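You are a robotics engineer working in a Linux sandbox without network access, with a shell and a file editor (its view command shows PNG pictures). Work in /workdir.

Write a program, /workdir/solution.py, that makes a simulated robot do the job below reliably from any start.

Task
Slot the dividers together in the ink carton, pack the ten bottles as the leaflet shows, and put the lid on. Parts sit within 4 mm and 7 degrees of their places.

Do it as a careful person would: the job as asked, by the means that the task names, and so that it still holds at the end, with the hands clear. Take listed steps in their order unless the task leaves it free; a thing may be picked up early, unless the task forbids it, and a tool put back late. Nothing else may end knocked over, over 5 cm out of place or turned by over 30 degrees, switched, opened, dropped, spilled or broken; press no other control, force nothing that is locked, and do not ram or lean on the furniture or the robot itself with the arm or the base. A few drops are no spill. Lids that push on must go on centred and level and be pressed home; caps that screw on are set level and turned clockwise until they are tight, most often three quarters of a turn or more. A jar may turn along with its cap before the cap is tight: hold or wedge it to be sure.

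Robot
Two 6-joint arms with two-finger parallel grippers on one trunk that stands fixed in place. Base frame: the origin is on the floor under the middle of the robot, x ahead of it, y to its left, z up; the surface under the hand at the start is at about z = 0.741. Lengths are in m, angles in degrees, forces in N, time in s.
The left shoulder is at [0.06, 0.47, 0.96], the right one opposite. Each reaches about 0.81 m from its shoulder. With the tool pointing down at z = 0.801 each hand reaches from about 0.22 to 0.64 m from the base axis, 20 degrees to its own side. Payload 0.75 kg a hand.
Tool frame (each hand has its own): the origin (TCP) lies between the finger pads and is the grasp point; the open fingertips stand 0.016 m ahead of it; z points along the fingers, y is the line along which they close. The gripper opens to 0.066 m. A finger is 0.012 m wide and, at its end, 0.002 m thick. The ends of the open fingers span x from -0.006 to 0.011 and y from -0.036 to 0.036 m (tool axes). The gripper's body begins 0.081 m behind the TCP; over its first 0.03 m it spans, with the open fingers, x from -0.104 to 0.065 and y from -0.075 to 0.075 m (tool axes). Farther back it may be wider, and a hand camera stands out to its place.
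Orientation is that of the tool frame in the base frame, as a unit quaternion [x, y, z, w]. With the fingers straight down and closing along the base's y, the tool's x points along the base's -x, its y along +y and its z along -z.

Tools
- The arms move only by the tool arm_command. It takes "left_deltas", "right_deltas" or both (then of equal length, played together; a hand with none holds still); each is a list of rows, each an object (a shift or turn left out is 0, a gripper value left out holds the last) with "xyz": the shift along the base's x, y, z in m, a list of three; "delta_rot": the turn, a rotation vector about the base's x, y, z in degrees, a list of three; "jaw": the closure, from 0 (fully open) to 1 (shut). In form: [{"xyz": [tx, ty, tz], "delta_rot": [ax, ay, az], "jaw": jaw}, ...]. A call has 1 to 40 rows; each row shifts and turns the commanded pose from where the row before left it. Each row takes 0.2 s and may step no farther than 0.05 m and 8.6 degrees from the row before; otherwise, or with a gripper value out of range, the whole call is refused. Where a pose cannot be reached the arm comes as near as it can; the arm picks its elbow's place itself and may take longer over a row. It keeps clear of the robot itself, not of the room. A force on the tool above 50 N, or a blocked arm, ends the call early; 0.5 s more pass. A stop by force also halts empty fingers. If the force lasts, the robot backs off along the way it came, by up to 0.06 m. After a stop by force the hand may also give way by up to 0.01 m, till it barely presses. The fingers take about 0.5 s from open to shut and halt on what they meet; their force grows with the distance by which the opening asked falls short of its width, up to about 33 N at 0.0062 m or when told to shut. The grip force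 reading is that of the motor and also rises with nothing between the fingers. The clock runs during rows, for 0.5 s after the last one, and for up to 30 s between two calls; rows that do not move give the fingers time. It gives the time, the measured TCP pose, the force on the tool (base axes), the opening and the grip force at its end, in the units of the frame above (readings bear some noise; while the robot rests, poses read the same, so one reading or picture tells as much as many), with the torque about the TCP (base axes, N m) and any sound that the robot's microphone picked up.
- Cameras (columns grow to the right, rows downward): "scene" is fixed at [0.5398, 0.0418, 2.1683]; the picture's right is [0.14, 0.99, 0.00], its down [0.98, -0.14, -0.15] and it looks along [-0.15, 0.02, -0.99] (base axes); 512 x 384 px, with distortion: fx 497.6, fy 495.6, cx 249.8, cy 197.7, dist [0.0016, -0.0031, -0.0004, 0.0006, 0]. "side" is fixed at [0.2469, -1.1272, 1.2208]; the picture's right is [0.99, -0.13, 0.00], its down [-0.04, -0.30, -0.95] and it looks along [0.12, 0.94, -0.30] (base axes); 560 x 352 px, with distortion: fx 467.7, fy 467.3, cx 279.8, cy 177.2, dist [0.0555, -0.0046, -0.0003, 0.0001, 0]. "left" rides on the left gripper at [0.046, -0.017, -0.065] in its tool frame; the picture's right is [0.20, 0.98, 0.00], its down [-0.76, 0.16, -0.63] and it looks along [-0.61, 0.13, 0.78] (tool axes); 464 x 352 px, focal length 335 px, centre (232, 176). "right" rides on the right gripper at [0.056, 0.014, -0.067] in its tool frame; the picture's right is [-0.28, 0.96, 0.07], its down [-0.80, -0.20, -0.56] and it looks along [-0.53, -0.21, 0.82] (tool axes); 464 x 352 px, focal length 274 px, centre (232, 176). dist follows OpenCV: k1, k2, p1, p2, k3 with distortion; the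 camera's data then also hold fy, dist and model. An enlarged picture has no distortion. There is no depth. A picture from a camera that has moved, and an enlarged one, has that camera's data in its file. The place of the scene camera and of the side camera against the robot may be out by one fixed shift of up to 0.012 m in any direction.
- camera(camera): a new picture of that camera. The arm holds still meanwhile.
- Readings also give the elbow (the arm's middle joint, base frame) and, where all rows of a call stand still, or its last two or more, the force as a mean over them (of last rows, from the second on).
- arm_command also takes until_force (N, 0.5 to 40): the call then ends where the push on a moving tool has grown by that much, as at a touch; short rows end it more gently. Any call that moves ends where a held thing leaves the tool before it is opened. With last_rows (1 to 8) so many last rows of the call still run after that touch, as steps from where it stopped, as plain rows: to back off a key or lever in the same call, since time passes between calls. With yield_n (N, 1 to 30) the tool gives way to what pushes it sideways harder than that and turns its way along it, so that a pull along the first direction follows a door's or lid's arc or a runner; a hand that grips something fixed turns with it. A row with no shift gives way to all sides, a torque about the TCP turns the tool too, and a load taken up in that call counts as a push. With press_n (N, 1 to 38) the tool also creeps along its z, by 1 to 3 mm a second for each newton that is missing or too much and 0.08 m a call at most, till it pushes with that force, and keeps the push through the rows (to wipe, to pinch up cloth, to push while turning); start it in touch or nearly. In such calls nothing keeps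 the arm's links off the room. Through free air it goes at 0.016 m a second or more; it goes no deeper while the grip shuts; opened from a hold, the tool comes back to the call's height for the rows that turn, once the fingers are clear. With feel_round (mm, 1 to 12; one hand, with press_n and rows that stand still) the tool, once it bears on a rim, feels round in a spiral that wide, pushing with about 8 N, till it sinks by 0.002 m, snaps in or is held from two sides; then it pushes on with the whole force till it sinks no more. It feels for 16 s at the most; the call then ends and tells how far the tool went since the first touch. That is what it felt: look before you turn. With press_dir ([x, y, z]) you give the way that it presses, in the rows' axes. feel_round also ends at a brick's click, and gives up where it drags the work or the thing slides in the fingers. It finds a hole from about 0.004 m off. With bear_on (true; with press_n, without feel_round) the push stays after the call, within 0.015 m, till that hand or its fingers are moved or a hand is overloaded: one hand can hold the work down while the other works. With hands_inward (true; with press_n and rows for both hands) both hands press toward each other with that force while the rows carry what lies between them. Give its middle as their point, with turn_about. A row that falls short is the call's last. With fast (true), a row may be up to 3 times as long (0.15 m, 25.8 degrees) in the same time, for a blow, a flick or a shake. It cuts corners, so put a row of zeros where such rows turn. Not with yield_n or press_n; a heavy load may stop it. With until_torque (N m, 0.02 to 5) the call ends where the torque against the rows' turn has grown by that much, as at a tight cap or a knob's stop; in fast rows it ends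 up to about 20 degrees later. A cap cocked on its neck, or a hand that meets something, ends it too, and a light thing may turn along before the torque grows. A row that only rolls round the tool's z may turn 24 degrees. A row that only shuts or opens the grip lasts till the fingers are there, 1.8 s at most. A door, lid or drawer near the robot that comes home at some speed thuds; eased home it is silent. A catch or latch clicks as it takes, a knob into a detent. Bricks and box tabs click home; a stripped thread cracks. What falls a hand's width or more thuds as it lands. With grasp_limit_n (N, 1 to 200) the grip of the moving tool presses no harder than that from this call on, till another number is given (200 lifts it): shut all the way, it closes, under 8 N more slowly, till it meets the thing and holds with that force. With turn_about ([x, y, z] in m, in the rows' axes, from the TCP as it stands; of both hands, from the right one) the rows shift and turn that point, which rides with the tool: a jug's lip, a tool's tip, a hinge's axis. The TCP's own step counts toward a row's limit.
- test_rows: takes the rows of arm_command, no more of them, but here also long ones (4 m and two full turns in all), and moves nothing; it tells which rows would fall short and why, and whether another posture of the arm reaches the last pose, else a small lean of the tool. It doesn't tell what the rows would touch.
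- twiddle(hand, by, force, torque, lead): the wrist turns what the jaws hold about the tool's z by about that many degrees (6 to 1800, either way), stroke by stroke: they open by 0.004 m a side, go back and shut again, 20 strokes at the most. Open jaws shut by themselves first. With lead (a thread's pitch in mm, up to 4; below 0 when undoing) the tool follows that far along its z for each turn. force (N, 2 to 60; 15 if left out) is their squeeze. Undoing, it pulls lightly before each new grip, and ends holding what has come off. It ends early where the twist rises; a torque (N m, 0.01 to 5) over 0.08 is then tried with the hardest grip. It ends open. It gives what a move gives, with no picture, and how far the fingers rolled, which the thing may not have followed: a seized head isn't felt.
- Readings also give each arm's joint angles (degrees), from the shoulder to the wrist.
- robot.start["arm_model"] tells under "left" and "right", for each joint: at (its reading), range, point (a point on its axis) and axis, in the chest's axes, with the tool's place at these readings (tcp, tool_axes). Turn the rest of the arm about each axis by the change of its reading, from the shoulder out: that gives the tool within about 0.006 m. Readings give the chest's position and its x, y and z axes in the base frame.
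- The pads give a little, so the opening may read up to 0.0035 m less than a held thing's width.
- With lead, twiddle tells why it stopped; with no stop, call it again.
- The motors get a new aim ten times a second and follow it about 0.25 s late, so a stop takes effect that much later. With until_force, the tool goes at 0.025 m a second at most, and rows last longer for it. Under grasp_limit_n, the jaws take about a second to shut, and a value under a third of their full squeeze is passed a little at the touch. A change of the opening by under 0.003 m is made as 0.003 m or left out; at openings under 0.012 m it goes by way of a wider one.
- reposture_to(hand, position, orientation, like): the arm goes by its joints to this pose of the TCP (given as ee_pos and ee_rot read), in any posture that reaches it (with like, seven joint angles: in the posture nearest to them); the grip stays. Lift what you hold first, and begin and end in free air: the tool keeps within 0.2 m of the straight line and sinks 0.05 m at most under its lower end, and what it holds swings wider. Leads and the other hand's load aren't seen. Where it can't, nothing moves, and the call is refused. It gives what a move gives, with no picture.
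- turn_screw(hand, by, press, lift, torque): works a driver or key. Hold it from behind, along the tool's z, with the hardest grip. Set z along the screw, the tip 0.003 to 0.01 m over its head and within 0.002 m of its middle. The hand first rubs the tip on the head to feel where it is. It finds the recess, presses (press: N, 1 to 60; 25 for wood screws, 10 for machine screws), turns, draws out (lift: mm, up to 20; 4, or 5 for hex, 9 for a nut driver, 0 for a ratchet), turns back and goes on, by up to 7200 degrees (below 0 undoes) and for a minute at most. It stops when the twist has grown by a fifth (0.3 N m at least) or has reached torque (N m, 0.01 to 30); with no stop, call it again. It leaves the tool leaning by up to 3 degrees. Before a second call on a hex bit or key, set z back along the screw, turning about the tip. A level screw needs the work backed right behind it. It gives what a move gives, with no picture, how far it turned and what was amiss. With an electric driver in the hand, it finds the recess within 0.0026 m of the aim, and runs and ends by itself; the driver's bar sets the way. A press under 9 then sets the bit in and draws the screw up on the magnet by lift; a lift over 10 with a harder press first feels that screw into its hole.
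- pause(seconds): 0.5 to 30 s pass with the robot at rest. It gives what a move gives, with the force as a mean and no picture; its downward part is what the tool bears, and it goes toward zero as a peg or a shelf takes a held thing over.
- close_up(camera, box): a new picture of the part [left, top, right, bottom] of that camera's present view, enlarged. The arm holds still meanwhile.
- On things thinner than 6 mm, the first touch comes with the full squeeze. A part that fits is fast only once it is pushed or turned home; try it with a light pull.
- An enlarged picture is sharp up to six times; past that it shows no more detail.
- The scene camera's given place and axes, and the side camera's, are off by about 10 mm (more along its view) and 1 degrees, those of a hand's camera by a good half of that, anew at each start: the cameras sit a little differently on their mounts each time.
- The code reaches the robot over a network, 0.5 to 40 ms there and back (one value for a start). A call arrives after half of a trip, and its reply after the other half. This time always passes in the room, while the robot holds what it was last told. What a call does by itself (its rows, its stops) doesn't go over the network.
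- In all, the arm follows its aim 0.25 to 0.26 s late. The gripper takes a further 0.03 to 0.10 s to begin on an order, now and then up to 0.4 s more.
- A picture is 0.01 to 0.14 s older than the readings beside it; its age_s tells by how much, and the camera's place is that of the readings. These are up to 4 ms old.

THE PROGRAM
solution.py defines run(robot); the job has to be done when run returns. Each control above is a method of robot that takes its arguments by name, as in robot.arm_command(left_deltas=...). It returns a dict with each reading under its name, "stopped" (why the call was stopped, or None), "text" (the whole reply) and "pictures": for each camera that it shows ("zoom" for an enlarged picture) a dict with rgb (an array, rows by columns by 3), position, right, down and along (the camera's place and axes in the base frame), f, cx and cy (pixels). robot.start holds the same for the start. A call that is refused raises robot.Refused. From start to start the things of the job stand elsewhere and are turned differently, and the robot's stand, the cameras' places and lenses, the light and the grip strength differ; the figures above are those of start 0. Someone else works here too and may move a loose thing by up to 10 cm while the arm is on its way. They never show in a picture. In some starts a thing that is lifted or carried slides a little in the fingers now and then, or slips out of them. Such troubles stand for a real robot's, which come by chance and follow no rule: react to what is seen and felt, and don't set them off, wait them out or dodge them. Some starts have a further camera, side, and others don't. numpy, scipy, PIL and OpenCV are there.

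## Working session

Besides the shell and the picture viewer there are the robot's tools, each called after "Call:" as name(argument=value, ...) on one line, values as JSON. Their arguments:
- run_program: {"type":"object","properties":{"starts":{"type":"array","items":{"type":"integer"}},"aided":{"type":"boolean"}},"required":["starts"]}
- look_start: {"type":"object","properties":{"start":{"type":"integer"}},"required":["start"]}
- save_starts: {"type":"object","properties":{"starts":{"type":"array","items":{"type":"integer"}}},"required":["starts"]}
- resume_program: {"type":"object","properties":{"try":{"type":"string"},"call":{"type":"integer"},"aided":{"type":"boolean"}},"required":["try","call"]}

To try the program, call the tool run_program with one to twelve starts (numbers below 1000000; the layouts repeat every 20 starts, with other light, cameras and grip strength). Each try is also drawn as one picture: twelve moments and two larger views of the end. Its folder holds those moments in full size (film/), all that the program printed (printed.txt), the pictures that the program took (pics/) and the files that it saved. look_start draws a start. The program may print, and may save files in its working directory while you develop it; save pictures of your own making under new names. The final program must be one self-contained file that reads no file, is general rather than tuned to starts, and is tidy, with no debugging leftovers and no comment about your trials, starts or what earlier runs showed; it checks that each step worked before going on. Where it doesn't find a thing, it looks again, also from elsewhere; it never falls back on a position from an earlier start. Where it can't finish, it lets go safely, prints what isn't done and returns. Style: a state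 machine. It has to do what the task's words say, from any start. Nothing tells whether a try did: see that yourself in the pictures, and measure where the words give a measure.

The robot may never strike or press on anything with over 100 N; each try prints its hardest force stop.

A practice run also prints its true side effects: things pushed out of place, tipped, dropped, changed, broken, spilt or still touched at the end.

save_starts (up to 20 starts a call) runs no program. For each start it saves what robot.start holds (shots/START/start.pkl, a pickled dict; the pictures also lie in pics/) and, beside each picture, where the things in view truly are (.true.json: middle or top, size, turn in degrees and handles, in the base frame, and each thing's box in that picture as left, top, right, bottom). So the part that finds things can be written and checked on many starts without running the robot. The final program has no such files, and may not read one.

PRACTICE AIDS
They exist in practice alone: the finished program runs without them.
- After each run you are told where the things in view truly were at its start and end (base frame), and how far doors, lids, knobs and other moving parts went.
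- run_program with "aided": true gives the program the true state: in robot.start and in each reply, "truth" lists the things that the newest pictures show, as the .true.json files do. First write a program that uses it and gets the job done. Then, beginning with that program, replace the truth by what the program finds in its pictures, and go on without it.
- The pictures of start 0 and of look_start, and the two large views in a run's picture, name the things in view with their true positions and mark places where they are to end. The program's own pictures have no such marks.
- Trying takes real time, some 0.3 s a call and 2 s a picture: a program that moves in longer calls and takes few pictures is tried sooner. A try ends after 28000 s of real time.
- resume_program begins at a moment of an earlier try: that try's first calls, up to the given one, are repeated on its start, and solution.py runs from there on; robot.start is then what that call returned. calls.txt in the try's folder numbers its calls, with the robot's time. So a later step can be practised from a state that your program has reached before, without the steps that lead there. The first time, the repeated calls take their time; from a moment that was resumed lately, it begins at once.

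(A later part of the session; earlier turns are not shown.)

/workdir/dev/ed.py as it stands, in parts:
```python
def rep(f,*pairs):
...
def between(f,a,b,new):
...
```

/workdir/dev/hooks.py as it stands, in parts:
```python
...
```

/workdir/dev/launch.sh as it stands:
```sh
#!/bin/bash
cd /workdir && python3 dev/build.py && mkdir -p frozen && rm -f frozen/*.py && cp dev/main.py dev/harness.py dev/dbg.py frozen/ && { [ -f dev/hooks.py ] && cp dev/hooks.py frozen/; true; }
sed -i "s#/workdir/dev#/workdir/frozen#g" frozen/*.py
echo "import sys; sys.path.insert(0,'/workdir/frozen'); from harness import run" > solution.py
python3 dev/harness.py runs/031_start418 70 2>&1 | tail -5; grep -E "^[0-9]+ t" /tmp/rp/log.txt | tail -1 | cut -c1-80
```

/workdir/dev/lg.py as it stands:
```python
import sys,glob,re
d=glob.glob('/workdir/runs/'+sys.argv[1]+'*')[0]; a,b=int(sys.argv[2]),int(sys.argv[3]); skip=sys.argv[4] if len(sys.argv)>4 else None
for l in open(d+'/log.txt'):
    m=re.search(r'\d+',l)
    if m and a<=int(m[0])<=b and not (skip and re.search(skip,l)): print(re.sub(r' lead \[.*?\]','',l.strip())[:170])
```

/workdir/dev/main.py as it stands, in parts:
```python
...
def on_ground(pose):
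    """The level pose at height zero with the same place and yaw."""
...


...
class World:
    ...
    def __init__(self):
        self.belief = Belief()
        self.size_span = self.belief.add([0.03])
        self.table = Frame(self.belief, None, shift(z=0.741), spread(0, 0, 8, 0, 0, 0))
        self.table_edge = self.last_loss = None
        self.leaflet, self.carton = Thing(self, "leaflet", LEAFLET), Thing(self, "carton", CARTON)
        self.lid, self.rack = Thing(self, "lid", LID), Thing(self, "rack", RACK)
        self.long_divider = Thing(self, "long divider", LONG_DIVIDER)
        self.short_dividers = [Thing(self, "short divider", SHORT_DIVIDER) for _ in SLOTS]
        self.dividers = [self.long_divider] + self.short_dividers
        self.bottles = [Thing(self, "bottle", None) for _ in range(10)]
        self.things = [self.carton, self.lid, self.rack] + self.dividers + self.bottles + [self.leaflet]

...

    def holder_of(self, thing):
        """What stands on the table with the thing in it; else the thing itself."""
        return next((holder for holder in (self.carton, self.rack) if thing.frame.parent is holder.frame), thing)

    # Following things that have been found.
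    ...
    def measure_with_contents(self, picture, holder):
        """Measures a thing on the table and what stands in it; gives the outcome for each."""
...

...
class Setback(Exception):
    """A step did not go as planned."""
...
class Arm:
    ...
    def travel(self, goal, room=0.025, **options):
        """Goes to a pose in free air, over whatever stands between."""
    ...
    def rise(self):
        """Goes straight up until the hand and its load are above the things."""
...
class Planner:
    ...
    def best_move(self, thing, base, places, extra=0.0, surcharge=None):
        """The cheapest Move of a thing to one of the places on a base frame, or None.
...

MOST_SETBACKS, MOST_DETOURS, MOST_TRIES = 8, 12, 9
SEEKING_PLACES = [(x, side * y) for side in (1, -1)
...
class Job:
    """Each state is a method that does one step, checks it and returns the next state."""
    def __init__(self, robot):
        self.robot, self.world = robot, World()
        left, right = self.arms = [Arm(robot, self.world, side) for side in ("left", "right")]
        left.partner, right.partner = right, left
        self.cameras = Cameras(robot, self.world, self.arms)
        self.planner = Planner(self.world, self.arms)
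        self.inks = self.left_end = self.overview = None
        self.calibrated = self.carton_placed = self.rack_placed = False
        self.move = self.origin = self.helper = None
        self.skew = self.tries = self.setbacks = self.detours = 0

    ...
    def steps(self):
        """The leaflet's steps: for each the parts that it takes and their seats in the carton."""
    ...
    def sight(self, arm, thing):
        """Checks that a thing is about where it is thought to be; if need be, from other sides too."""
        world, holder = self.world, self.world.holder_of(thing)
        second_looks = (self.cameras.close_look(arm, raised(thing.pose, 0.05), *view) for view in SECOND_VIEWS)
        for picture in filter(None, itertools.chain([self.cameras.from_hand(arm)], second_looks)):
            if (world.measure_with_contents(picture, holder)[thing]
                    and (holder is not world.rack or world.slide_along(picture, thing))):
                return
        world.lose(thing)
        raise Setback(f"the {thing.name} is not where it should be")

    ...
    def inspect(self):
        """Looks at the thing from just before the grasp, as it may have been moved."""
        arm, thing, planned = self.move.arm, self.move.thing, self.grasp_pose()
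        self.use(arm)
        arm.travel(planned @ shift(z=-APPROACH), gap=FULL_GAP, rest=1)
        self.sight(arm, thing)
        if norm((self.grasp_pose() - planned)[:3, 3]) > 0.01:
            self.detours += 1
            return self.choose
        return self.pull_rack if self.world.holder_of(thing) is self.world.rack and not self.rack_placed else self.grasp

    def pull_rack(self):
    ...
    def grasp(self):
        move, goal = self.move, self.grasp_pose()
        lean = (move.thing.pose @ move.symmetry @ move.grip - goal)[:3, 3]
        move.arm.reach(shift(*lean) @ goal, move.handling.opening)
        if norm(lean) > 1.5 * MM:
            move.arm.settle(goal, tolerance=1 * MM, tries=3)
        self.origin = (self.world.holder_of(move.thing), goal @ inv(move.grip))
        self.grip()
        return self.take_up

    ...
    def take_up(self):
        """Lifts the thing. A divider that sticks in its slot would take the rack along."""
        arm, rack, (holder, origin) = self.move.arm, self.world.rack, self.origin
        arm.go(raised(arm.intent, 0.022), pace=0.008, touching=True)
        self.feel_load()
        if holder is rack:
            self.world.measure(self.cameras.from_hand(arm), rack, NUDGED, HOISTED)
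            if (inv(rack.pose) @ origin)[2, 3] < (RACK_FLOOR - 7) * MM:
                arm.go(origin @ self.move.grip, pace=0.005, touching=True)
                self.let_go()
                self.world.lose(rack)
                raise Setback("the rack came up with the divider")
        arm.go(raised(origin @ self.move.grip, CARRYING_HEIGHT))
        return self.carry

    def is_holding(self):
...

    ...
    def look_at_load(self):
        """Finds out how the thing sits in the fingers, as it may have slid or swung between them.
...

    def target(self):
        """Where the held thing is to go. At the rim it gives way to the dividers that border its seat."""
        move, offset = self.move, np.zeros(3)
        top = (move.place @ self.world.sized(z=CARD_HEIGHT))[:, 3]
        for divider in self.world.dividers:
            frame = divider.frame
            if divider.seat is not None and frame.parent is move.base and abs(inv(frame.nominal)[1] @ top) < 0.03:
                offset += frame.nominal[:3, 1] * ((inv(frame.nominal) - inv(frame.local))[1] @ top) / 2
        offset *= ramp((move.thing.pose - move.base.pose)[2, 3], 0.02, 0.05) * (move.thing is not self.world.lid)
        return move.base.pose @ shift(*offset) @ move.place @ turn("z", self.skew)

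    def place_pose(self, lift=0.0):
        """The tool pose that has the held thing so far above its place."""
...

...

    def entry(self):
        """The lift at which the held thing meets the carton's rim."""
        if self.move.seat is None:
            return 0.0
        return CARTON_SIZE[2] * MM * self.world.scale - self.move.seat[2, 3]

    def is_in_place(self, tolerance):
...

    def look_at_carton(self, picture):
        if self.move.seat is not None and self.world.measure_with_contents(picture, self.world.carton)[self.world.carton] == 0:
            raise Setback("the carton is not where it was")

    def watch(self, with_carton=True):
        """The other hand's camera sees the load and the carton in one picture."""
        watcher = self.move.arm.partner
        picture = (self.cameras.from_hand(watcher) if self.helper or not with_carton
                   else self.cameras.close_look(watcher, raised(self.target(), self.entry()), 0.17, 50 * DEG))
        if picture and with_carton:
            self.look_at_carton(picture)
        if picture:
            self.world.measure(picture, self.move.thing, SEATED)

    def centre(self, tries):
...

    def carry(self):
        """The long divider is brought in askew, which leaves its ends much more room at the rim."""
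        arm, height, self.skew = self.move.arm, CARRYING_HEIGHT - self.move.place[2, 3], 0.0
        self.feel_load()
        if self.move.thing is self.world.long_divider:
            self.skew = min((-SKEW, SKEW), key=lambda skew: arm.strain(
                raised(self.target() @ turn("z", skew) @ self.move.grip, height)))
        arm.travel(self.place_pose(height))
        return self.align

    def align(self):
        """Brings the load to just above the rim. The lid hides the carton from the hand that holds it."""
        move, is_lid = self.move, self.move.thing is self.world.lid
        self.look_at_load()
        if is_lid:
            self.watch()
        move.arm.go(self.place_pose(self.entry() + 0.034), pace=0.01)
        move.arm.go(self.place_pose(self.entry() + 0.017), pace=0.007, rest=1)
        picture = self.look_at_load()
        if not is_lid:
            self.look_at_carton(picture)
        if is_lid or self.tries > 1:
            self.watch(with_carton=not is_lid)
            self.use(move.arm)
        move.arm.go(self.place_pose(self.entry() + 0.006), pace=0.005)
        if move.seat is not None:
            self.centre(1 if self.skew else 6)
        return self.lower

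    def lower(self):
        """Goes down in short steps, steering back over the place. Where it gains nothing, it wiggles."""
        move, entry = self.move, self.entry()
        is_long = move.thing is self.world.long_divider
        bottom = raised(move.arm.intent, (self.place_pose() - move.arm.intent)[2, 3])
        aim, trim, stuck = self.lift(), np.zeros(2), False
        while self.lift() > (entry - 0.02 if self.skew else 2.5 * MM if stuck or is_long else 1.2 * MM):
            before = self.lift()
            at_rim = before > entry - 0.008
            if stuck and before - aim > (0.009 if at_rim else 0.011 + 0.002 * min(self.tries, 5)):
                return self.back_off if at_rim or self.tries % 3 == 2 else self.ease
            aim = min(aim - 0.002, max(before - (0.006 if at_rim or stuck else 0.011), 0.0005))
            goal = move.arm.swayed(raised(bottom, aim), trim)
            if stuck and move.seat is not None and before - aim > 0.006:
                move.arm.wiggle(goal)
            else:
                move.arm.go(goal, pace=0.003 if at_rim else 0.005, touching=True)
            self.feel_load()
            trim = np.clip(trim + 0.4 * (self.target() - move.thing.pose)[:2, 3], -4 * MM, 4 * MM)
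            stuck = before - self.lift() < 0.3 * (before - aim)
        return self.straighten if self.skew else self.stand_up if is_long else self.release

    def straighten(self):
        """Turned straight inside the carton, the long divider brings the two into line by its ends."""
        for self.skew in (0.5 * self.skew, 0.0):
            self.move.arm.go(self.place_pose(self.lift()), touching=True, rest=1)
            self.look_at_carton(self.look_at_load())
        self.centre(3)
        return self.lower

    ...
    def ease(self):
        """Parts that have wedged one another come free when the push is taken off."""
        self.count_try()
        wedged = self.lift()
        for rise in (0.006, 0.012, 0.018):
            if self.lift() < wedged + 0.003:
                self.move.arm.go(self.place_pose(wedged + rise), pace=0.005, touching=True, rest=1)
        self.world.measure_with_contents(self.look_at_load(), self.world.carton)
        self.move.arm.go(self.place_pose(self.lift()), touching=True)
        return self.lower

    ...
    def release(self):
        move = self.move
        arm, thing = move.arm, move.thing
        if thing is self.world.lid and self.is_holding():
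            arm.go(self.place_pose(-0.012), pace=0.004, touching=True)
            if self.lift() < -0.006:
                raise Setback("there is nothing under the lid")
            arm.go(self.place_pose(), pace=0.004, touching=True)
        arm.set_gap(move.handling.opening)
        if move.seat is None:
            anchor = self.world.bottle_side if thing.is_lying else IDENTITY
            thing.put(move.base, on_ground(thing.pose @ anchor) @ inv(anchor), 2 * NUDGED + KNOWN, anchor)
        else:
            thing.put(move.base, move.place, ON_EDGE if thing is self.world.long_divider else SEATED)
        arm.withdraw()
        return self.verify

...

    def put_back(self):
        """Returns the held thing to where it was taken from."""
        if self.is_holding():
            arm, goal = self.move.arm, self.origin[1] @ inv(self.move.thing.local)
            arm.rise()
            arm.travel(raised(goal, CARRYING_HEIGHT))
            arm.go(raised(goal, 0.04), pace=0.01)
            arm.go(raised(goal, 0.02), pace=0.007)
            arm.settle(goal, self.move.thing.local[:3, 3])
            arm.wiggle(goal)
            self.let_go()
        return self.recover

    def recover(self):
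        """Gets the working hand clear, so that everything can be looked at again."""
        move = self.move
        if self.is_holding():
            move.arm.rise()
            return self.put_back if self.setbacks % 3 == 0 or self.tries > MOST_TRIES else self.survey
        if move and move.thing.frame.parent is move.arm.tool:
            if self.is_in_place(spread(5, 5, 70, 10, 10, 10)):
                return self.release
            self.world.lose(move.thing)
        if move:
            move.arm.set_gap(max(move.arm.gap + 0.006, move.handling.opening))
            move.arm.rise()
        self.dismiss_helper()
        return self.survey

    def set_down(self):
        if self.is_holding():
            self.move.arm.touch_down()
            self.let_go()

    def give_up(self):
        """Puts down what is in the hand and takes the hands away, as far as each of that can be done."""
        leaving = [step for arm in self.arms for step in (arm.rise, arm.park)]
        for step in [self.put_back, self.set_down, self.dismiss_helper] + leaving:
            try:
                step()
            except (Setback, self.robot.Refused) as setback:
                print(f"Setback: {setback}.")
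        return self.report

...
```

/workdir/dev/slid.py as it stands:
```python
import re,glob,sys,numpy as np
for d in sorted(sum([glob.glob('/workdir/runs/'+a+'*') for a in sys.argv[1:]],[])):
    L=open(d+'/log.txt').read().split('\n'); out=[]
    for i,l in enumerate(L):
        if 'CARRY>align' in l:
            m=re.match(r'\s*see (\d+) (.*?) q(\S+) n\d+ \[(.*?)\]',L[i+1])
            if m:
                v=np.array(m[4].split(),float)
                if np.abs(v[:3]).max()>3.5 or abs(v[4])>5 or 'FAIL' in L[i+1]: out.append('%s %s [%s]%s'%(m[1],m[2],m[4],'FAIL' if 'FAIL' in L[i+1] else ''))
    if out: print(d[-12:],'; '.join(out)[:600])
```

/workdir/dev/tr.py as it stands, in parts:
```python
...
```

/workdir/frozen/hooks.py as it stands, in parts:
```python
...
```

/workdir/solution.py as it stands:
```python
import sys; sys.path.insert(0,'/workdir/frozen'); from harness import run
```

```bash
cd /workdir/dev; rm hooks.py; python3 lg.py 033_start300 100 146 "see" | cut -c1-130; python3 tr.py 033_start300 100 146 short | cut -c1-220 | sed 's/short di//g' | tail -22; grep -c PICK ../runs/033*/log.txt; grep -c "TAKE_UP>carry" ../runs/033*/log.txt; python3 slid.py 033
```

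```text
mv 100 l [330.9 414 814.9] off [8.7 -1.9 12.3 -0.5 -2.4 0] +++--+ gap 2 F [-2.2 1.8 38.1]
mv 101 l [323.8 415.4 802.4] off [1.6 -0.5 -0.1 -0.1 0 0.1] +++--+ gap 16 F [1.5 0.5 4.3]
mv 102 l [325 415 855.3] off [1.1 -0.7 2.9 0 -0.5 0.2] +--++- gap 16 F [-1 -0.2 -7.4]
mv 103 l [324.5 415.6 872.6] off [0.7 -0.4 0.2 0 -0.2 -0.3] +--+++ gap 65.6 F [-0.4 -0.4 -7.4]
103 t222 PUT_BACK>recover
PICK 103 3 short divider True
mv 104 l [288.7 409.4 872.6] off [1.8 -0.4 1.1 -0.2 -0.4 0.3] --++-- gap 65.6 F [8.8 -0.7 -1.2]
105 t224 INSPECT>grasp
mv 106 l [283.4 409.3 844.8] off [-0.5 0.4 -1.5 0.3 0.4 -0.1] -+++-- gap 16 F [1.7 1.1 4.3]
mv 107 l [284.1 408.3 827.2] off [0.3 -0.7 -1 -0.1 -0.1 -0.1] +++--+ gap 16 F [1.6 -0.9 5]
mv 108 l [284.9 409 806.1] off [1 0 -0.2 0 -0.3 0.3] ++++-- gap 16 F [1.6 -0.9 4.8]
mv 109 l [283.1 409.6 800.8] off [-0.7 0.6 -0.5 0.2 0.2 0] +++--+ gap 16 F [0.5 0.9 4.5]
mv 110 l [287.5 409.2 801] off [0.2 -0.7 -0.5 0 0.2 -0.2] +0---+ gap 16 F [-1.5 -0.5 -4.6]
mv 111 l [287.9 409.8 801.3] off [-0.4 0.1 0 0 -0.1 -0.2] +0---+ gap 16 F [-1.5 -0.9 -3.8]
mv 112 l [288.7 410.4 801.5] off [0.8 0.6 0.2 0 -0.1 0.2] +0---+ gap 2 F [-2.6 0.9 0.1]
112 t231 GRASP>take_up
mv 113 l [290 409.8 824.8] off [2.1 0 1.6 0 -0.5 0.4] +---++ gap 2 F [-0.9 1.3 -6.5]
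mv 115 l [289 409.6 910.1] off [0.2 -0.2 2.6 -0.1 -1.1 0.2] +---++ gap 2 F [0.6 1.1 -6.8]
115 t234 TAKE_UP>carry
mv 116 l [286.5 22.6 893.2] off [2.4 1.1 -6.4 0.8 0.4 0.1] -+--+- gap 2 F [-6.4 11.8 -1.4]
116 t237 CARRY>align
mv 118 l [285.2 21.6 912.6] off [-0.8 -0.7 2.1 -0.1 -0.1 0.2] ----+- gap 2 F [0.3 1.4 -5.9]
mv 119 l [293.1 406.4 911.3] off [4.5 -4 2.8 0 -1.4 -0.2] +-+--+ gap 2 F [7.5 -2.5 1]
mv 120 l [287.8 411 840.8] off [-0.9 0.6 -1.8 0.2 0 0.1] +++--+ gap 2 F [1.3 -0.7 4.3]
mv 121 l [289.6 410.8 822.2] off [1 0.3 -0.3 0.1 0.1 -0.1] +++--+ gap 2 F [1.6 -1.1 4.9]
mv 122 l [288.6 410.8 822.1] off [-0.4 0.3 0 0 0.1 0.1] -0+-++ gap 2 F [4.3 -0.1 -3.5]
mv 123 l [289.3 408.6 802.6] off [0.6 -1.9 0.1 -0.2 -0.2 0] +++--+ gap 2 F [-1.3 -0.5 5.4]
mv 124 l [289.1 408.7 802.2] off [0.4 -1.7 -0.4 -0.2 -0.1 0] +++--+ gap 16 F [-1.8 -0.5 4]
mv 125 l [291.3 409.2 854.7] off [2.3 -0.1 2.5 0 -1 0.3] +--++- gap 16 F [-0.2 -0.7 -7]
mv 126 l [288.4 408.8 872.9] off [-0.6 -0.7 0.7 -0.3 -0.1 -0.6] +---++ gap 66 F [-0.3 -0.4 -7]
126 t252 PUT_BACK>recover
PICK 126 4 short divider True
mv 127 l [250.8 421.3 872.3] off [1.8 -1.5 0.8 0 -0.4 0.3] +-+++- gap 66 F [8.1 -1.5 -3.5]
128 t254 INSPECT>grasp
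mv 129 l [250.3 423.1 844.8] off [0 -0.1 -2.1 0.2 0.7 -0.2] +++--+ gap 15.6 F [1.8 -0.9 4.1]
mv 130 l [250.6 423.3 828.7] off [0.4 0.1 -0.1 0 -0.1 0.3] +++--- gap 15.6 F [0.7 0.6 5.6]
mv 131 l [250.8 422.7 806.5] off [0.5 -0.5 -0.4 0 0 -0.1] +++--+ gap 15.6 F [1 -1.3 5.3]
mv 132 l [251 424 802.3] off [0.8 0.8 0.4 0.1 -0.2 0.4] ++++-- gap 15.6 F [2.2 0.4 5.3]
mv 133 l [249.8 423 801.7] off [-0.6 -0.3 -0.5 0 0.1 -0.4] -0+-++ gap 15.6 F [5.7 -0.1 -4.8]
mv 134 l [248.9 422.9 802] off [-0.9 -0.1 0.2 -0.1 0.2 0] -0+-++ gap 2 F [2.9 0.7 -0.3]
134 t260 GRASP>take_up
mv 135 l [251.1 421.6 825.6] off [1.3 -1.4 1.9 -0.1 -0.5 -0.4] ----++ gap 2 F [-0.9 -1 -8.2]
mv 137 l [250.7 422.1 909.2] off [0.3 -1 1.3 -0.1 -0.9 0] +---++ gap 2 F [0.9 -0.3 -5.8]
137 t263 TAKE_UP>carry
mv 138 l [286.3 22.4 893.7] off [2.2 0.9 -5.9 0.8 0.4 -0.2] -+--+- gap 2 F [-7 12 -1]
138 t266 CARRY>align
mv 140 l [285.7 20.8 912.7] off [0.1 -1.1 2.2 -0.1 0 0.1] ----+- gap 2 F [1.1 0.1 -5.4]
mv 141 l [253.2 419.9 912.9] off [2.9 -3.6 3.8 0 -1.6 -0.1] +-+--+ gap 2 F [7.4 -2.1 0.4]
mv 142 l [251.2 423.6 841] off [0.9 0.1 -2.1 0 0.2 -0.1] +++--+ gap 2 F [0.6 -1.5 5]
mv 143 l [250.3 423.4 823.1] off [0 -0.1 0 -0.1 0.2 0] +++--+ gap 2 F [1 -2.7 4.8]
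PRINT 144 Setback: the left arm stopped: stopped in row 3 (left hand): the force on the tool passed its limit at 50 N (the reading
mv 145 l [256.5 423.7 912.2] off [-2.8 0.8 1.6 0 0 -0.1] 0--0+0 gap 2 F [0.3 -1.3 -7.4]
145 t278 RECOVER>survey
mv 146 l [215.8 680 1028.1] off [-4.2 0 -1.9 -0.7 -0.4 -0.5] ++-0+- gap 2 F [-3.9 -5.6 -4.7]
116 [('', [227, 380, 778], 5), ('', [257, 407, 778], 0), ('', [295, 8, 869], 1), ('', [327, 394, 764], 90)] 
117 [('', [227, 380, 778], 5), ('', [257, 407, 778], 0), ('', [294, 8, 869], 1), ('', [327, 394, 764], 90)] 
118 [('', [227, 380, 778], 5), ('', [257, 407, 778], 0), ('', [293, 7, 888], 1), ('', [327, 394, 764], 90)] 
119 [('', [227, 380, 778], 5), ('', [257, 407, 778], 0), ('', [300, 389, 887], 2), ('', [327, 394, 764], 90)] 
120 [('', [227, 380, 778], 5), ('', [257, 407, 778], 0), ('', [294, 394, 816], 1), ('', [327, 394, 764], 90)] 
121 [('', [227, 380, 778], 5), ('', [257, 407, 778], 0), ('', [296, 394, 798], 1), ('', [327, 394, 764], 90)] 
122 [('', [227, 380, 778], 5), ('', [257, 407, 778], 0), ('', [295, 393, 797], 1), ('', [327, 394, 764], 90)] 
123 [('', [228, 380, 778], 5), ('', [257, 406, 778], 0), ('', [296, 391, 778], 1), ('', [328, 394, 764], 90)] 
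124 [('', [228, 380, 778], 5), ('', [257, 406, 778], 0), ('', [296, 391, 778], 0), ('', [328, 394, 764], 90)] 
134 [('', [227, 379, 778], 5), ('', [256, 406, 778], 1), ('', [295, 391, 778], 0), ('', [327, 394, 764], 90)] 
135 [('', [228, 380, 778], 5), ('', [258, 405, 802], 1), ('', [296, 391, 778], 1), ('', [328, 394, 764], 90)] 
136 [('', [228, 380, 778], 5), ('', [258, 405, 802], 1), ('', [296, 391, 778], 0), ('', [328, 394, 764], 90)] 
137 [('', [228, 380, 778], 5), ('', [258, 405, 885], 1), ('', [296, 391, 778], 0), ('', [328, 394, 764], 90)] 
138 [('', [228, 380, 778], 5), ('', [294, 8, 869], 1), ('', [296, 391, 778], 0), ('', [328, 394, 764], 90)] 
139 [('', [228, 380, 778], 5), ('', [294, 7, 868], 1), ('', [296, 391, 778], 0), ('', [328, 394, 764], 90)] 
140 [('', [228, 380, 778], 5), ('', [294, 6, 888], 1), ('', [296, 391, 778], 0), ('', [328, 394, 764], 90)] 
141 [('', [228, 380, 778], 5), ('', [260, 403, 889], 2), ('', [296, 391, 778], 0), ('', [328, 394, 764], 90)] 
142 [('', [228, 380, 778], 5), ('', [258, 407, 817], 0), ('', [296, 391, 778], 0), ('', [328, 394, 764], 90)] 
143 [('', [228, 380, 778], 5), ('', [257, 406, 799], 0), ('', [296, 391, 778], 0), ('', [328, 394, 764], 90)] 
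144 [('', [228, 380, 778], 5), ('', [267, 406, 792], 4), ('', [298, 392, 778], 4), ('', [328, 395, 764], 90)] 
145 [('', [228, 380, 778], 5), ('', [264, 407, 890], 3), ('', [298, 392, 778], 4), ('', [328, 395, 764], 90)] 
146 [('', [228, 380, 778], 5), ('', [231, 693, 1005], 1), ('', [298, 392, 778], 4), ('', [328, 395, 764], 90)] 
../runs/033_start205/log.txt:17
../runs/033_start300/log.txt:32
../runs/033_start301/log.txt:10
../runs/033_start406/log.txt:32
../runs/033_start205/log.txt:11
../runs/033_start300/log.txt:8
../runs/033_start301/log.txt:9
../runs/033_start406/log.txt:21
033_start205 291 short divider [-1.5 0 10.4 0 -0.1 0]; 372 long divider [8.8 0.1 8.8 0.1 -0.1 0.1]
033_start300 191 short divider [0 0 0 0 0 0]FAIL; 259 short divider [0 0 0 0 0 0]FAIL
```

```bash
cd /workdir; cat src/20_shapes*
```

```text
# -------------------------------------------------------------------------------------- shapes
# Each has its origin in the middle of its foot and its length along x.

CARTON_SIZE, WALL, FLOOR = (220.0, 90.3, 62.65), 2.85, 3.8
LID_SIZE, HANDLE_LENGTH, HANDLE_HEIGHT, HANDLE_RADIUS = (229.0, 99.15, 43.7), 78.0, 67.65, 3.85
RACK_SIZE, RACK_FLOOR, RACK_SLOTS = (68.3, 172.7, 21.0), 7.7, 35.3 * np.arange(-2, 3)
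LONG_LENGTH, SHORT_LENGTH, CARD_THICKNESS, CARD_HEIGHT, CHAMFER = 212.7, 82.9, 2.85, 56.9, 2.95
BODY_RADIUS, BODY_HEIGHT, CAP_RADIUS, CAP_FOOT, BOTTLE_HEIGHT = 18.6, 53.9, 11.15, 65.0, 84.25
LABEL_HEIGHTS = (19.7, 47.0)
CELL_PITCH = 43.35
SLOTS = CELL_PITCH * np.array([-1.5, 1.5, -0.5, 0.5])
LEAFLET_WIDTH, LEAFLET_HEIGHT, LEAFLET_LEAN = 441.0, 319.0, 29 * DEG

INKS = ("red", "blue", "black")
EAST, NORTH, UP = np.eye(3)


class Shape:
    """What a thing looks like and what room it takes.

    edges: points on its outlines, for exact matching. Each row holds the point, the way the edge
        runs, the normals of the two faces that meet there, whether the first of them is a top face
        that catches the light and, for the outline of a round bar, the bar's radius.
    boxes, drums: solids, for what it hides and what may hit it.
    probes: pairs of points that should both have (or not both have) a colour, for finding it.
    least_match: a match of its edges that is worse than this may be chance.
    """

    def __init__(self, least_match=0.56):
        self.least_match = least_match
        self.edges, self.boxes, self.drums, self.probes = np.zeros((0, 14)), [], [], []

    @property
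    def extent(self):
        """No solid part is farther than this from the origin."""
        return max([norm(np.maximum(-low, high)) for low, high in self.boxes]
                   + [norm(drum[1:]) for drum in self.drums])

    def add_edge(self, points, tangent, face, other_face, lit=False, radius=0.0):
        rows = np.zeros((len(points), 14))
        rows[:, 0:3], rows[:, 3:6], rows[:, 6:9], rows[:, 9:12] = points * MM, tangent, face, other_face
        rows[:, 12], rows[:, 13] = lit, radius * MM
        self.edges = np.vstack([self.edges, rows])

    def add_line(self, start, end, face, other_face, pitch=2.0, **kind):
        way = np.subtract(end, start)
        count = max(1, round(norm(way) / pitch))
        self.add_edge(start + np.outer((np.arange(count) + 0.5) / count, way), unit(way),
                      face, other_face, **kind)

    def add_bar(self, start, end, radius, pitch=1.0):
        for side in (-1, 1):
            self.add_line(start, end, UP, -UP, pitch, radius=side * radius)

    def add_box(self, low, high):
        self.boxes.append((np.multiply(low, MM), np.multiply(high, MM)))

    def add_probes(self, colour, weight, points, twins=None):
        pairs = np.stack([points, points if twins is None else twins]) * MM
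        self.probes.append((colour, weight, pairs))


def radials(count):
    angles = np.arange(count) * 2 * np.pi / count
    return np.column_stack([np.cos(angles), np.sin(angles), np.zeros(count)])


def border(length, width, pitch):
    """Points round a level rectangle."""
    corners = np.array([[1, 1, 0], [-1, 1, 0], [-1, -1, 0], [1, -1, 0], [1, 1, 0]]) * [length, width, 0] / 2
    return np.vstack([np.linspace(a, b, max(1, round(norm(b - a) / pitch)), endpoint=False)
                      for a, b in itertools.pairwise(corners)])


def block_shape(size, least_match, wall=None):
    """A brown block, or with a wall thickness an open box."""
    shape, half, top = Shape(least_match), np.array([size[0], size[1], 0]) / 2, size[2] * UP
    for out in (EAST, NORTH, -EAST, -NORTH):
        along = np.cross(UP, out)
        a, b = (out - along) * half, (out + along) * half
        shape.add_line(a + top, b + top, UP, out, lit=True)
        shape.add_line(a, b, out, out, pitch=5)
        shape.add_line(b, b + top, out, along)
        if wall:
            shape.add_line(a + top + wall * (along - out), b + top - wall * (along + out), UP, -out, lit=True)
            shape.add_box(*np.sort([a, b + top - wall * out], axis=0))
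    shape.add_box(-half, half + (FLOOR * UP if wall else top))
    for weight, margin in ((0.7, -8), (0.3, -40), (-1, 10)):
        points = border(size[0] + margin, size[1] + margin, 18)
        shape.add_probes("brown", weight, points, points + top)
    return shape


def lid_shape():
    shape, end, height = block_shape(LID_SIZE, 0.55), HANDLE_LENGTH / 2, HANDLE_HEIGHT
    shape.add_bar((8 - end, 0, height), (end - 8, 0, height), HANDLE_RADIUS)
    shape.add_box((-end - HANDLE_RADIUS, -HANDLE_RADIUS, LID_SIZE[2]),
                  (end + HANDLE_RADIUS, HANDLE_RADIUS, height + HANDLE_RADIUS))
    bar = np.linspace((8 - end, 0, height), (end - 8, 0, height), 7)
    shape.add_probes("brown", -0.3, bar)
    return shape


def carton_shape():
    shape = block_shape(CARTON_SIZE, 0.5, WALL)
    shape.add_probes("white", -2, np.linspace((0, -35, CARTON_SIZE[2]), (0, 35, CARTON_SIZE[2]), 15))
    return shape


def divider_shape(length, slots):
    """A card with cut corners; slots are those that open upward."""
    shape, end, top, cut = Shape(0.5 if len(slots) else 0.56), length / 2, CARD_HEIGHT, CHAMFER
    outline = [(cut - end, 0), (-end, cut), (-end, top - cut), (cut - end, top)]
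    for x in sorted(slots):
        outline += [(x - 5, top), (x - 2, top - 5), (x - 2, top / 2),
                    (x + 2, top / 2), (x + 2, top - 5), (x + 5, top)]
    outline += [(end - cut, top), (end, top - cut), (end, cut), (end - cut, 0), (cut - end, 0)]
    corners = np.insert(np.array(outline, float), 1, 0, axis=1)
    normals = unit(np.cross(np.diff(corners, axis=0), NORTH))
    half = NORTH * CARD_THICKNESS / 2
    for k, (a, b) in enumerate(itertools.pairwise(corners)):
        for side in (-1, 1):
            shape.add_line(a + side * half, b + side * half, normals[k], side * NORTH,
                           pitch=1.5, lit=normals[k][2] > 0.6)
        tells_length = abs(a[0]) == end - cut and a[2] == top
        shape.add_line(a - half / 2, a + half / 2, normals[k], normals[k - 1], pitch=0.16 if tells_length else 0.7)
    shape.add_box(-end * EAST - half, end * EAST + half + top * UP)
    return shape


def full_rack_shape():
    """The rack with the upper edge of a card over each slot."""
    shape = block_shape(RACK_SIZE, 0.45)
    for slot, side in itertools.product(RACK_SLOTS, (-1, 1)):
        middle = (slot + side * CARD_THICKNESS / 2) * NORTH + (RACK_FLOOR + CARD_HEIGHT) * UP
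        shape.add_line(middle - 30 * EAST, middle + 30 * EAST, UP, side * NORTH, lit=True)
    return shape


def bottle_shape(ink):
    shape, out = Shape(), radials(64)
    around = np.cross(UP, out)
    shape.add_edge(CAP_RADIUS * out + BOTTLE_HEIGHT * UP, around, UP, out)
    shape.add_edge(BODY_RADIUS * out + BODY_HEIGHT * UP, around, -out, -out)
    for height in LABEL_HEIGHTS:
        shape.add_edge(BODY_RADIUS * out + height * UP, around, out - 0.1 * UP, out - 0.1 * UP)
    shape.add_bar((CAP_FOOT + 2) * UP, (BOTTLE_HEIGHT - 1) * UP, CAP_RADIUS, pitch=1.5)
    shape.add_bar(6 * UP, (BODY_HEIGHT - 1) * UP, BODY_RADIUS, pitch=2.0)
    shape.drums = MM * np.array([[0, BODY_HEIGHT, BODY_RADIUS], [0, BODY_HEIGHT + 5, BODY_RADIUS - 4],
                                 [CAP_FOOT, BOTTLE_HEIGHT, CAP_RADIUS]])
    out = radials(10)
    shape.add_probes(ink, 0.5, (CAP_RADIUS - 3) * out + BOTTLE_HEIGHT * UP)
    shape.add_probes(ink, 0.5, (BODY_RADIUS - 3) * out + BODY_HEIGHT * UP)
    shape.add_probes("table", -0.3, (BODY_RADIUS - 4) * out + 8 * UP)
    ring = (BODY_RADIUS + 4) * out
    shape.add_probes(ink, -1, ring + LABEL_HEIGHTS[1] * UP, (CAP_RADIUS + 5) * out + BOTTLE_HEIGHT * UP)
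    return shape


def fallen_bottle_shape(ink):
    """Only the probes, for a bottle that lies along x with the middle of its label over the origin."""
    def upper_side(lengths, radius):
        along, angle = grid(lengths - np.mean(LABEL_HEIGHTS), np.array([-35, 0, 35]) * DEG)
        return np.column_stack([along, radius * np.sin(angle), BODY_RADIUS + radius * np.cos(angle)])

    shape, label = Shape(), upper_side((24, 30, 37, 43), BODY_RADIUS)
    shape.add_probes(ink, 0.4, upper_side((5, 14, 51), BODY_RADIUS))
    shape.add_probes(ink, 0.3, upper_side((60, 70, 80), CAP_RADIUS))
    shape.add_probes("white", 0.3, label)
    shape.add_probes(ink, -0.5, label)
    shape.add_probes("table", -0.5, label)
    return shape


def on_leaflet(left, right, bottom, top, count=3):
    """Points of a patch of the sheet, which is measured from the middle of its lower edge."""
    across, up = grid(np.linspace(left, right, count), np.linspace(bottom, top, count))
    return np.column_stack([up * np.sin(LEAFLET_LEAN), -across, up * np.cos(LEAFLET_LEAN) + 2])


def leaflet_shape():
    shape, half = Shape(), LEAFLET_WIDTH / 2
    for low, high in itertools.pairwise(np.linspace(0, LEAFLET_HEIGHT, 13)):
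        shape.add_box((low * np.sin(LEAFLET_LEAN), -half, 0), (220, half, high * np.cos(LEAFLET_LEAN)))
    blank = [(115, 210, 108, 185), (0, 210, 294, 312), (-212, -168, 8, 92), (-45, 16, 8, 80),
             (195, 214, 8, 90), (85, 125, 47, 49)]
    drawn = [(29, 182, 17, 38), (29, 182, 58, 79), (-135, -75, 35, 55), (-190, -130, 218, 232),
             (35, 70, 135, 148)]
    beside = [(-half - 7, -half - 7, 10, 300), (half + 7, half + 7, 10, 300), (-200, 200, -10, -10)]
    for colour, weight, patches in (("white", 0.5, blank), ("brown", 0.5, drawn), ("white", -0.5, drawn),
                                    ("brown", -0.5, blank), ("white", -0.2, beside)):
        shape.add_probes(colour, weight, np.vstack([on_leaflet(*patch) for patch in patches]))
    return shape


def fingers_shape():
    """The edges of the fully open fingers that their own camera sees, in the tool frame."""
    shape = Shape(0.75)
    for side in (-1, 1):
        for line in (((-2.1, 33.33, 17.05), (8.0, 33.33, 17.05)), ((-2.1, 33.33, 17.05), (-11.69, 35.92, -10.58)),
                     ((8.0, 35.11, 17.05), (13.56, 47.16, -10.58))):
            shape.add_line(*np.multiply(line, (1, side, 1)), UP, -UP, pitch=0.7)
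    return shape


OPEN_FINGERS = fingers_shape()
CARTON, LID, LEAFLET = carton_shape(), lid_shape(), leaflet_shape()
RACK, FULL_RACK = block_shape(RACK_SIZE, 0.45), full_rack_shape()
LONG_DIVIDER, SHORT_DIVIDER = divider_shape(LONG_LENGTH, SLOTS), divider_shape(SHORT_LENGTH, ())
BOTTLES = {ink: bottle_shape(ink) for ink in INKS}
FALLEN_BOTTLES = {ink: fallen_bottle_shape(ink) for ink in INKS}


def distance_to(shape, points):
    """How far points of the shape's own frame are from its solids; below zero inside."""
    excesses = [np.maximum(low - points, points - high) for low, high in shape.boxes]
    for low, high, radius in shape.drums:
        excesses.append(np.stack([norm(points[..., :2], axis=-1) - radius,
                                  np.maximum(low - points[..., 2], points[..., 2] - high)], axis=-1))
    return np.min([norm(np.maximum(excess, 0), axis=-1) + np.minimum(excess.max(axis=-1), 0)
                   for excess in excesses], axis=0)


def skin_of(shape):
    """Points round the top and the foot of a shape's solids."""
    rims = [border(*(high - low)[:2], 0.008) + np.r_[(low + high)[:2] / 2, z]
            for low, high in shape.boxes for z in (low[2], high[2])]
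    return np.vstack(rims + [drum[2] * radials(12) + z * UP for drum in shape.drums for z in drum[:2]])


def hidden_by(boxes, drums, eye, points, margin):
    """Which points the solids, grown by the margin, hide from the eye."""
    rays, hidden = points - eye + 1e-12, np.zeros(len(points), bool)
    for low, high in boxes:
        near, far = np.sort([(low - margin - eye) / rays, (high + margin - eye) / rays], axis=0)
        hidden |= np.maximum(near.max(axis=1), 0) < np.minimum(far.min(axis=1), 1)
    for low, high, radius in drums:
        near, far = np.sort(np.outer([low - margin - eye[2], high + margin - eye[2]], 1 / rays[:, 2]), axis=0)
        square = np.sum(rays[:, :2] ** 2, axis=1)
        nearest = -rays[:, :2] @ eye[:2] / square
        half = np.sqrt(np.maximum(nearest ** 2 - (eye[:2] @ eye[:2] - (radius + margin) ** 2) / square, 0))
        hidden |= np.maximum(near, nearest - half).clip(min=0) < np.minimum(far, nearest + half).clip(max=1)
    return hidden


def finger_points(gap):
    """Points along the edges of the two fingers, in the tool frame: (2, n, 3)."""
    levels = np.array([17, 13, 9, 4, 0, -6, -13, -20, -29, -38, -46, -52, -58, -66, -81])
    back, front, inner, outer = (np.interp(levels, [-81, -58, -46, -29, 17], values) for values in (
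        [-17, -21, -25, -18.5, -2.5], [17, 20, 22, 17.5, 8], [5, 5, 5, 4, 0], [25, 25, 25, 22, 2]))
    finger = np.vstack([np.column_stack([x, y, levels]) for x in (back, front) for y in (inner, outer)])
    finger = finger * MM + gap / 2 * NORTH
    return np.stack([finger, finger * [1, -1, 1]])
```

```bash
cd /workdir/dev && export OMP_NUM_THREADS=1 && python3 - <<'E'
from ed import *
rep('20','''    def add_edge(self''','''    @property
    def height(self):
        return max([high[2] for _, high in self.boxes] + [drum[1] for drum in self.drums])

    def add_edge(self''')
rep('40','''    def holder_of(self, thing):
        """What stands on the table with the thing in it; else the thing itself."""
        return next((holder for holder in (self.carton, self.rack) if thing.frame.parent is holder.frame), thing)
''','''    def holder(self, frame):
        """The carton or the rack, if this is its frame."""
        return next((holder for holder in (self.carton, self.rack) if frame is holder.frame), None)
''')
rep('70','MOST_SETBACKS, MOST_DETOURS, MOST_TRIES = 8, 12, 9','MOST_SETBACKS, MOST_DETOURS, MOST_TRIES = 9, 12, 9',
'''self.world, self.world.holder_of(thing)''','''self.world, self.world.holder(thing.frame.parent) or thing''',
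'''        return self.pull_rack if self.world.holder_of(thing) is self.world.rack and not self.rack_placed else self.grasp
''','''        return self.pull_rack if thing.frame.parent is self.world.rack.frame and not self.rack_placed else self.grasp
''',
'''        self.origin = (self.world.holder_of(move.thing), goal @ inv(move.grip))
''','''        base = move.thing.frame.parent
        self.way_back = move._replace(base=base, place=inv(base.pose) @ goal @ inv(move.grip), seat=None)
''',
'self.move = self.origin = self.helper = None','self.move = self.way_back = self.helper = None',
'''        arm, rack, (holder, origin) = self.move.arm, self.world.rack, self.origin
''','''        arm, rack, origin = self.move.arm, self.world.rack, self.way_back.base.pose @ self.way_back.place
''','''        if holder is rack:
''','''        if self.way_back.base is rack.frame:
''',
'''    def entry(self):
        """The lift at which the held thing meets the carton's rim."""
        if self.move.seat is None:
            return 0.0
        return CARTON_SIZE[2] * MM * self.world.scale - self.move.seat[2, 3]
''','''    def entry(self):
        """The lift at which the held thing meets its holder's rim."""
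        return self.holder().shape.height * self.world.scale - self.move.place[2, 3] if self.holder() else 0.0
''',
'''    def target(self):''','''    def holder(self):
        """What the held thing is to go into; None if it goes onto the table."""
        return self.world.holder(self.move.base)

    def stands_alone(self):
        """Whether the held thing is to stand on its edge without any support."""
        return self.move.thing is self.world.long_divider and self.holder() is self.world.carton

    def target(self):''',
'''    def look_at_carton(self, picture):
        if self.move.seat is not None and self.world.measure_with_contents(picture, self.world.carton)[self.world.carton] == 0:
            raise Setback("the carton is not where it was")
''','''    def look_at_holder(self, picture):
        holder = self.holder()
        if holder and self.world.measure_with_contents(picture, holder)[holder] == 0:
            raise Setback(f"the {holder.name} is not where it was")
''',
'''    def watch(self, with_carton=True):
        """The other hand's camera sees the load and the carton in one picture."""''','''    def watch(self, with_holder=True):
        """The other hand's camera sees the load and its holder in one picture."""''',
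'self.helper or not with_carton','self.helper or not with_holder',
'''        if picture and with_carton:
            self.look_at_carton(picture)''','''        if picture and with_holder:
            self.look_at_holder(picture)''',
'''        if self.move.thing is self.world.long_divider:
            self.skew''','''        if self.stands_alone():
            self.skew''',
'''            self.look_at_carton(picture)
        if is_lid or self.tries > 1:
            self.watch(with_carton=not is_lid)''','''            self.look_at_holder(picture)
        if is_lid or self.tries > 1:
            self.watch(with_holder=not is_lid)''',
'''        if move.seat is not None:
            self.centre(''','''        if self.holder():
            self.centre(''',
'''        is_long = move.thing is self.world.long_divider
''','''        is_long = self.stands_alone()
''','if stuck and move.seat is not None and before','if stuck and self.holder() and before',
'self.look_at_carton(self.look_at_load())','self.look_at_holder(self.look_at_load())',
'''        self.world.measure_with_contents(self.look_at_load(), self.world.carton)
''','''        self.world.measure_with_contents(self.look_at_load(), self.holder())
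''',
'''        if move.seat is None:
            anchor = self.world.bottle_side if thing.is_lying else IDENTITY
            thing.put(move.base, on_ground(thing.pose @ anchor) @ inv(anchor), 2 * NUDGED + KNOWN, anchor)
        else:
            thing.put(move.base, move.place, ON_EDGE if thing is self.world.long_divider else SEATED)
''','''        if self.holder():
            thing.put(move.base, move.place, ON_EDGE if self.stands_alone() else SEATED)
        else:
            anchor = self.world.bottle_side if thing.is_lying else IDENTITY
            thing.put(move.base, on_ground(thing.pose @ anchor) @ inv(anchor), 2 * NUDGED + KNOWN, anchor)
''')
between('70','''    def put_back(self):''','''    def recover(self):''','''    def put_back(self):
        """Returns the held thing to where it was taken from, so that it can be taken anew."""
        self.move, self.tries = self.way_back, 0
        return self.survey

''')
rep('70','''    def set_down(self):
''','''    def carry_back(self):
        if self.is_holding():
            self.move, self.skew = self.way_back, 0.0
            self.move.arm.rise()
            self.move.arm.travel(self.place_pose(CARRYING_HEIGHT))

    def set_down(self):
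''','[self.put_back, self.set_down,','[self.carry_back, self.set_down,')
E
cat ed.py; grep -n "holder_of\|self.origin\|def put_back" -A1 ../src/* | head; sed -n '/def put_back/,/def carry_back/p' ../src/70*
```

```text
def rep(f,*pairs):
    f='/workdir/src/'+f if '/' not in f else f
    import glob; f=glob.glob(f+'*')[0]; s=open(f).read()
    for a,b in zip(pairs[::2],pairs[1::2]):
        assert s.count(a)==1,(s.count(a),a)
        s=s.replace(a,b)
    open(f,'w').write(s)
def between(f,a,b,new):
    import glob; f=glob.glob('/workdir/src/'+f+'*')[0]; s=open(f).read()
    i=s.index(a); j=s.index(b,i) if b else len(s)
    open(f,'w').write(s[:i]+new+s[j:])
../src/70_job.py:488:    def put_back(self):
../src/70_job.py-489-        """Returns the held thing to where it was taken from, so that it can be taken anew."""
    def put_back(self):
        """Returns the held thing to where it was taken from, so that it can be taken anew."""
        self.move, self.tries = self.way_back, 0
        return self.survey

    def recover(self):
        """Gets the working hand clear, so that everything can be looked at again."""
        move = self.move
        if self.is_holding():
            move.arm.rise()
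            return self.put_back if self.setbacks % 3 == 0 or self.tries > MOST_TRIES else self.survey
        if move and move.thing.frame.parent is move.arm.tool:
            if self.is_in_place(spread(5, 5, 70, 10, 10, 10)):
                return self.release
            self.world.lose(move.thing)
        if move:
            move.arm.set_gap(max(move.arm.gap + 0.006, move.handling.opening))
            move.arm.rise()
        self.dismiss_helper()
        return self.survey

    def carry_back(self):
```

```bash
cd /workdir/dev; cat > hooks.py <<'E'
from dbg import *
def hook(job,P):
    old_choose=Job.choose; old_align=Job.align; old_seek=Job.seek
    def choose(s):
        w=s.world
        if not s.carton_placed: return old_choose(s)
        s.k=getattr(s,'k',0)+1; s.tries=s.detours=0
        parts=[d for d in w.dividers if d.found]
        if s.k>20 or len(parts)<5: return s.finish
        d=parts[s.k%len(parts)]; s.left_end=1
        seats=s.steps()[0 if d is w.long_divider else 1][1]
        s.move=s.planner.best_move(d,w.carton.frame,seats)
        P('PICK',s.robot.n,s.k,d.name,bool(s.move))
        return s.inspect if s.move else s.choose
    def align(s):
        w=s.world; d=s.move.thing
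        if s.move.seat is None: return old_align(s)
        s.look_at_load(); s.put_back()
        return s.carry
    def seek(s):
        if s.carton_placed and not all(d.found for d in s.world.dividers): return s.give_up
        return old_seek(s)
    Job.choose,Job.align,Job.seek=choose,align,seek
E
./launch.sh
```

```text
2213 lines
70 t166 GRASP>take_up 
```

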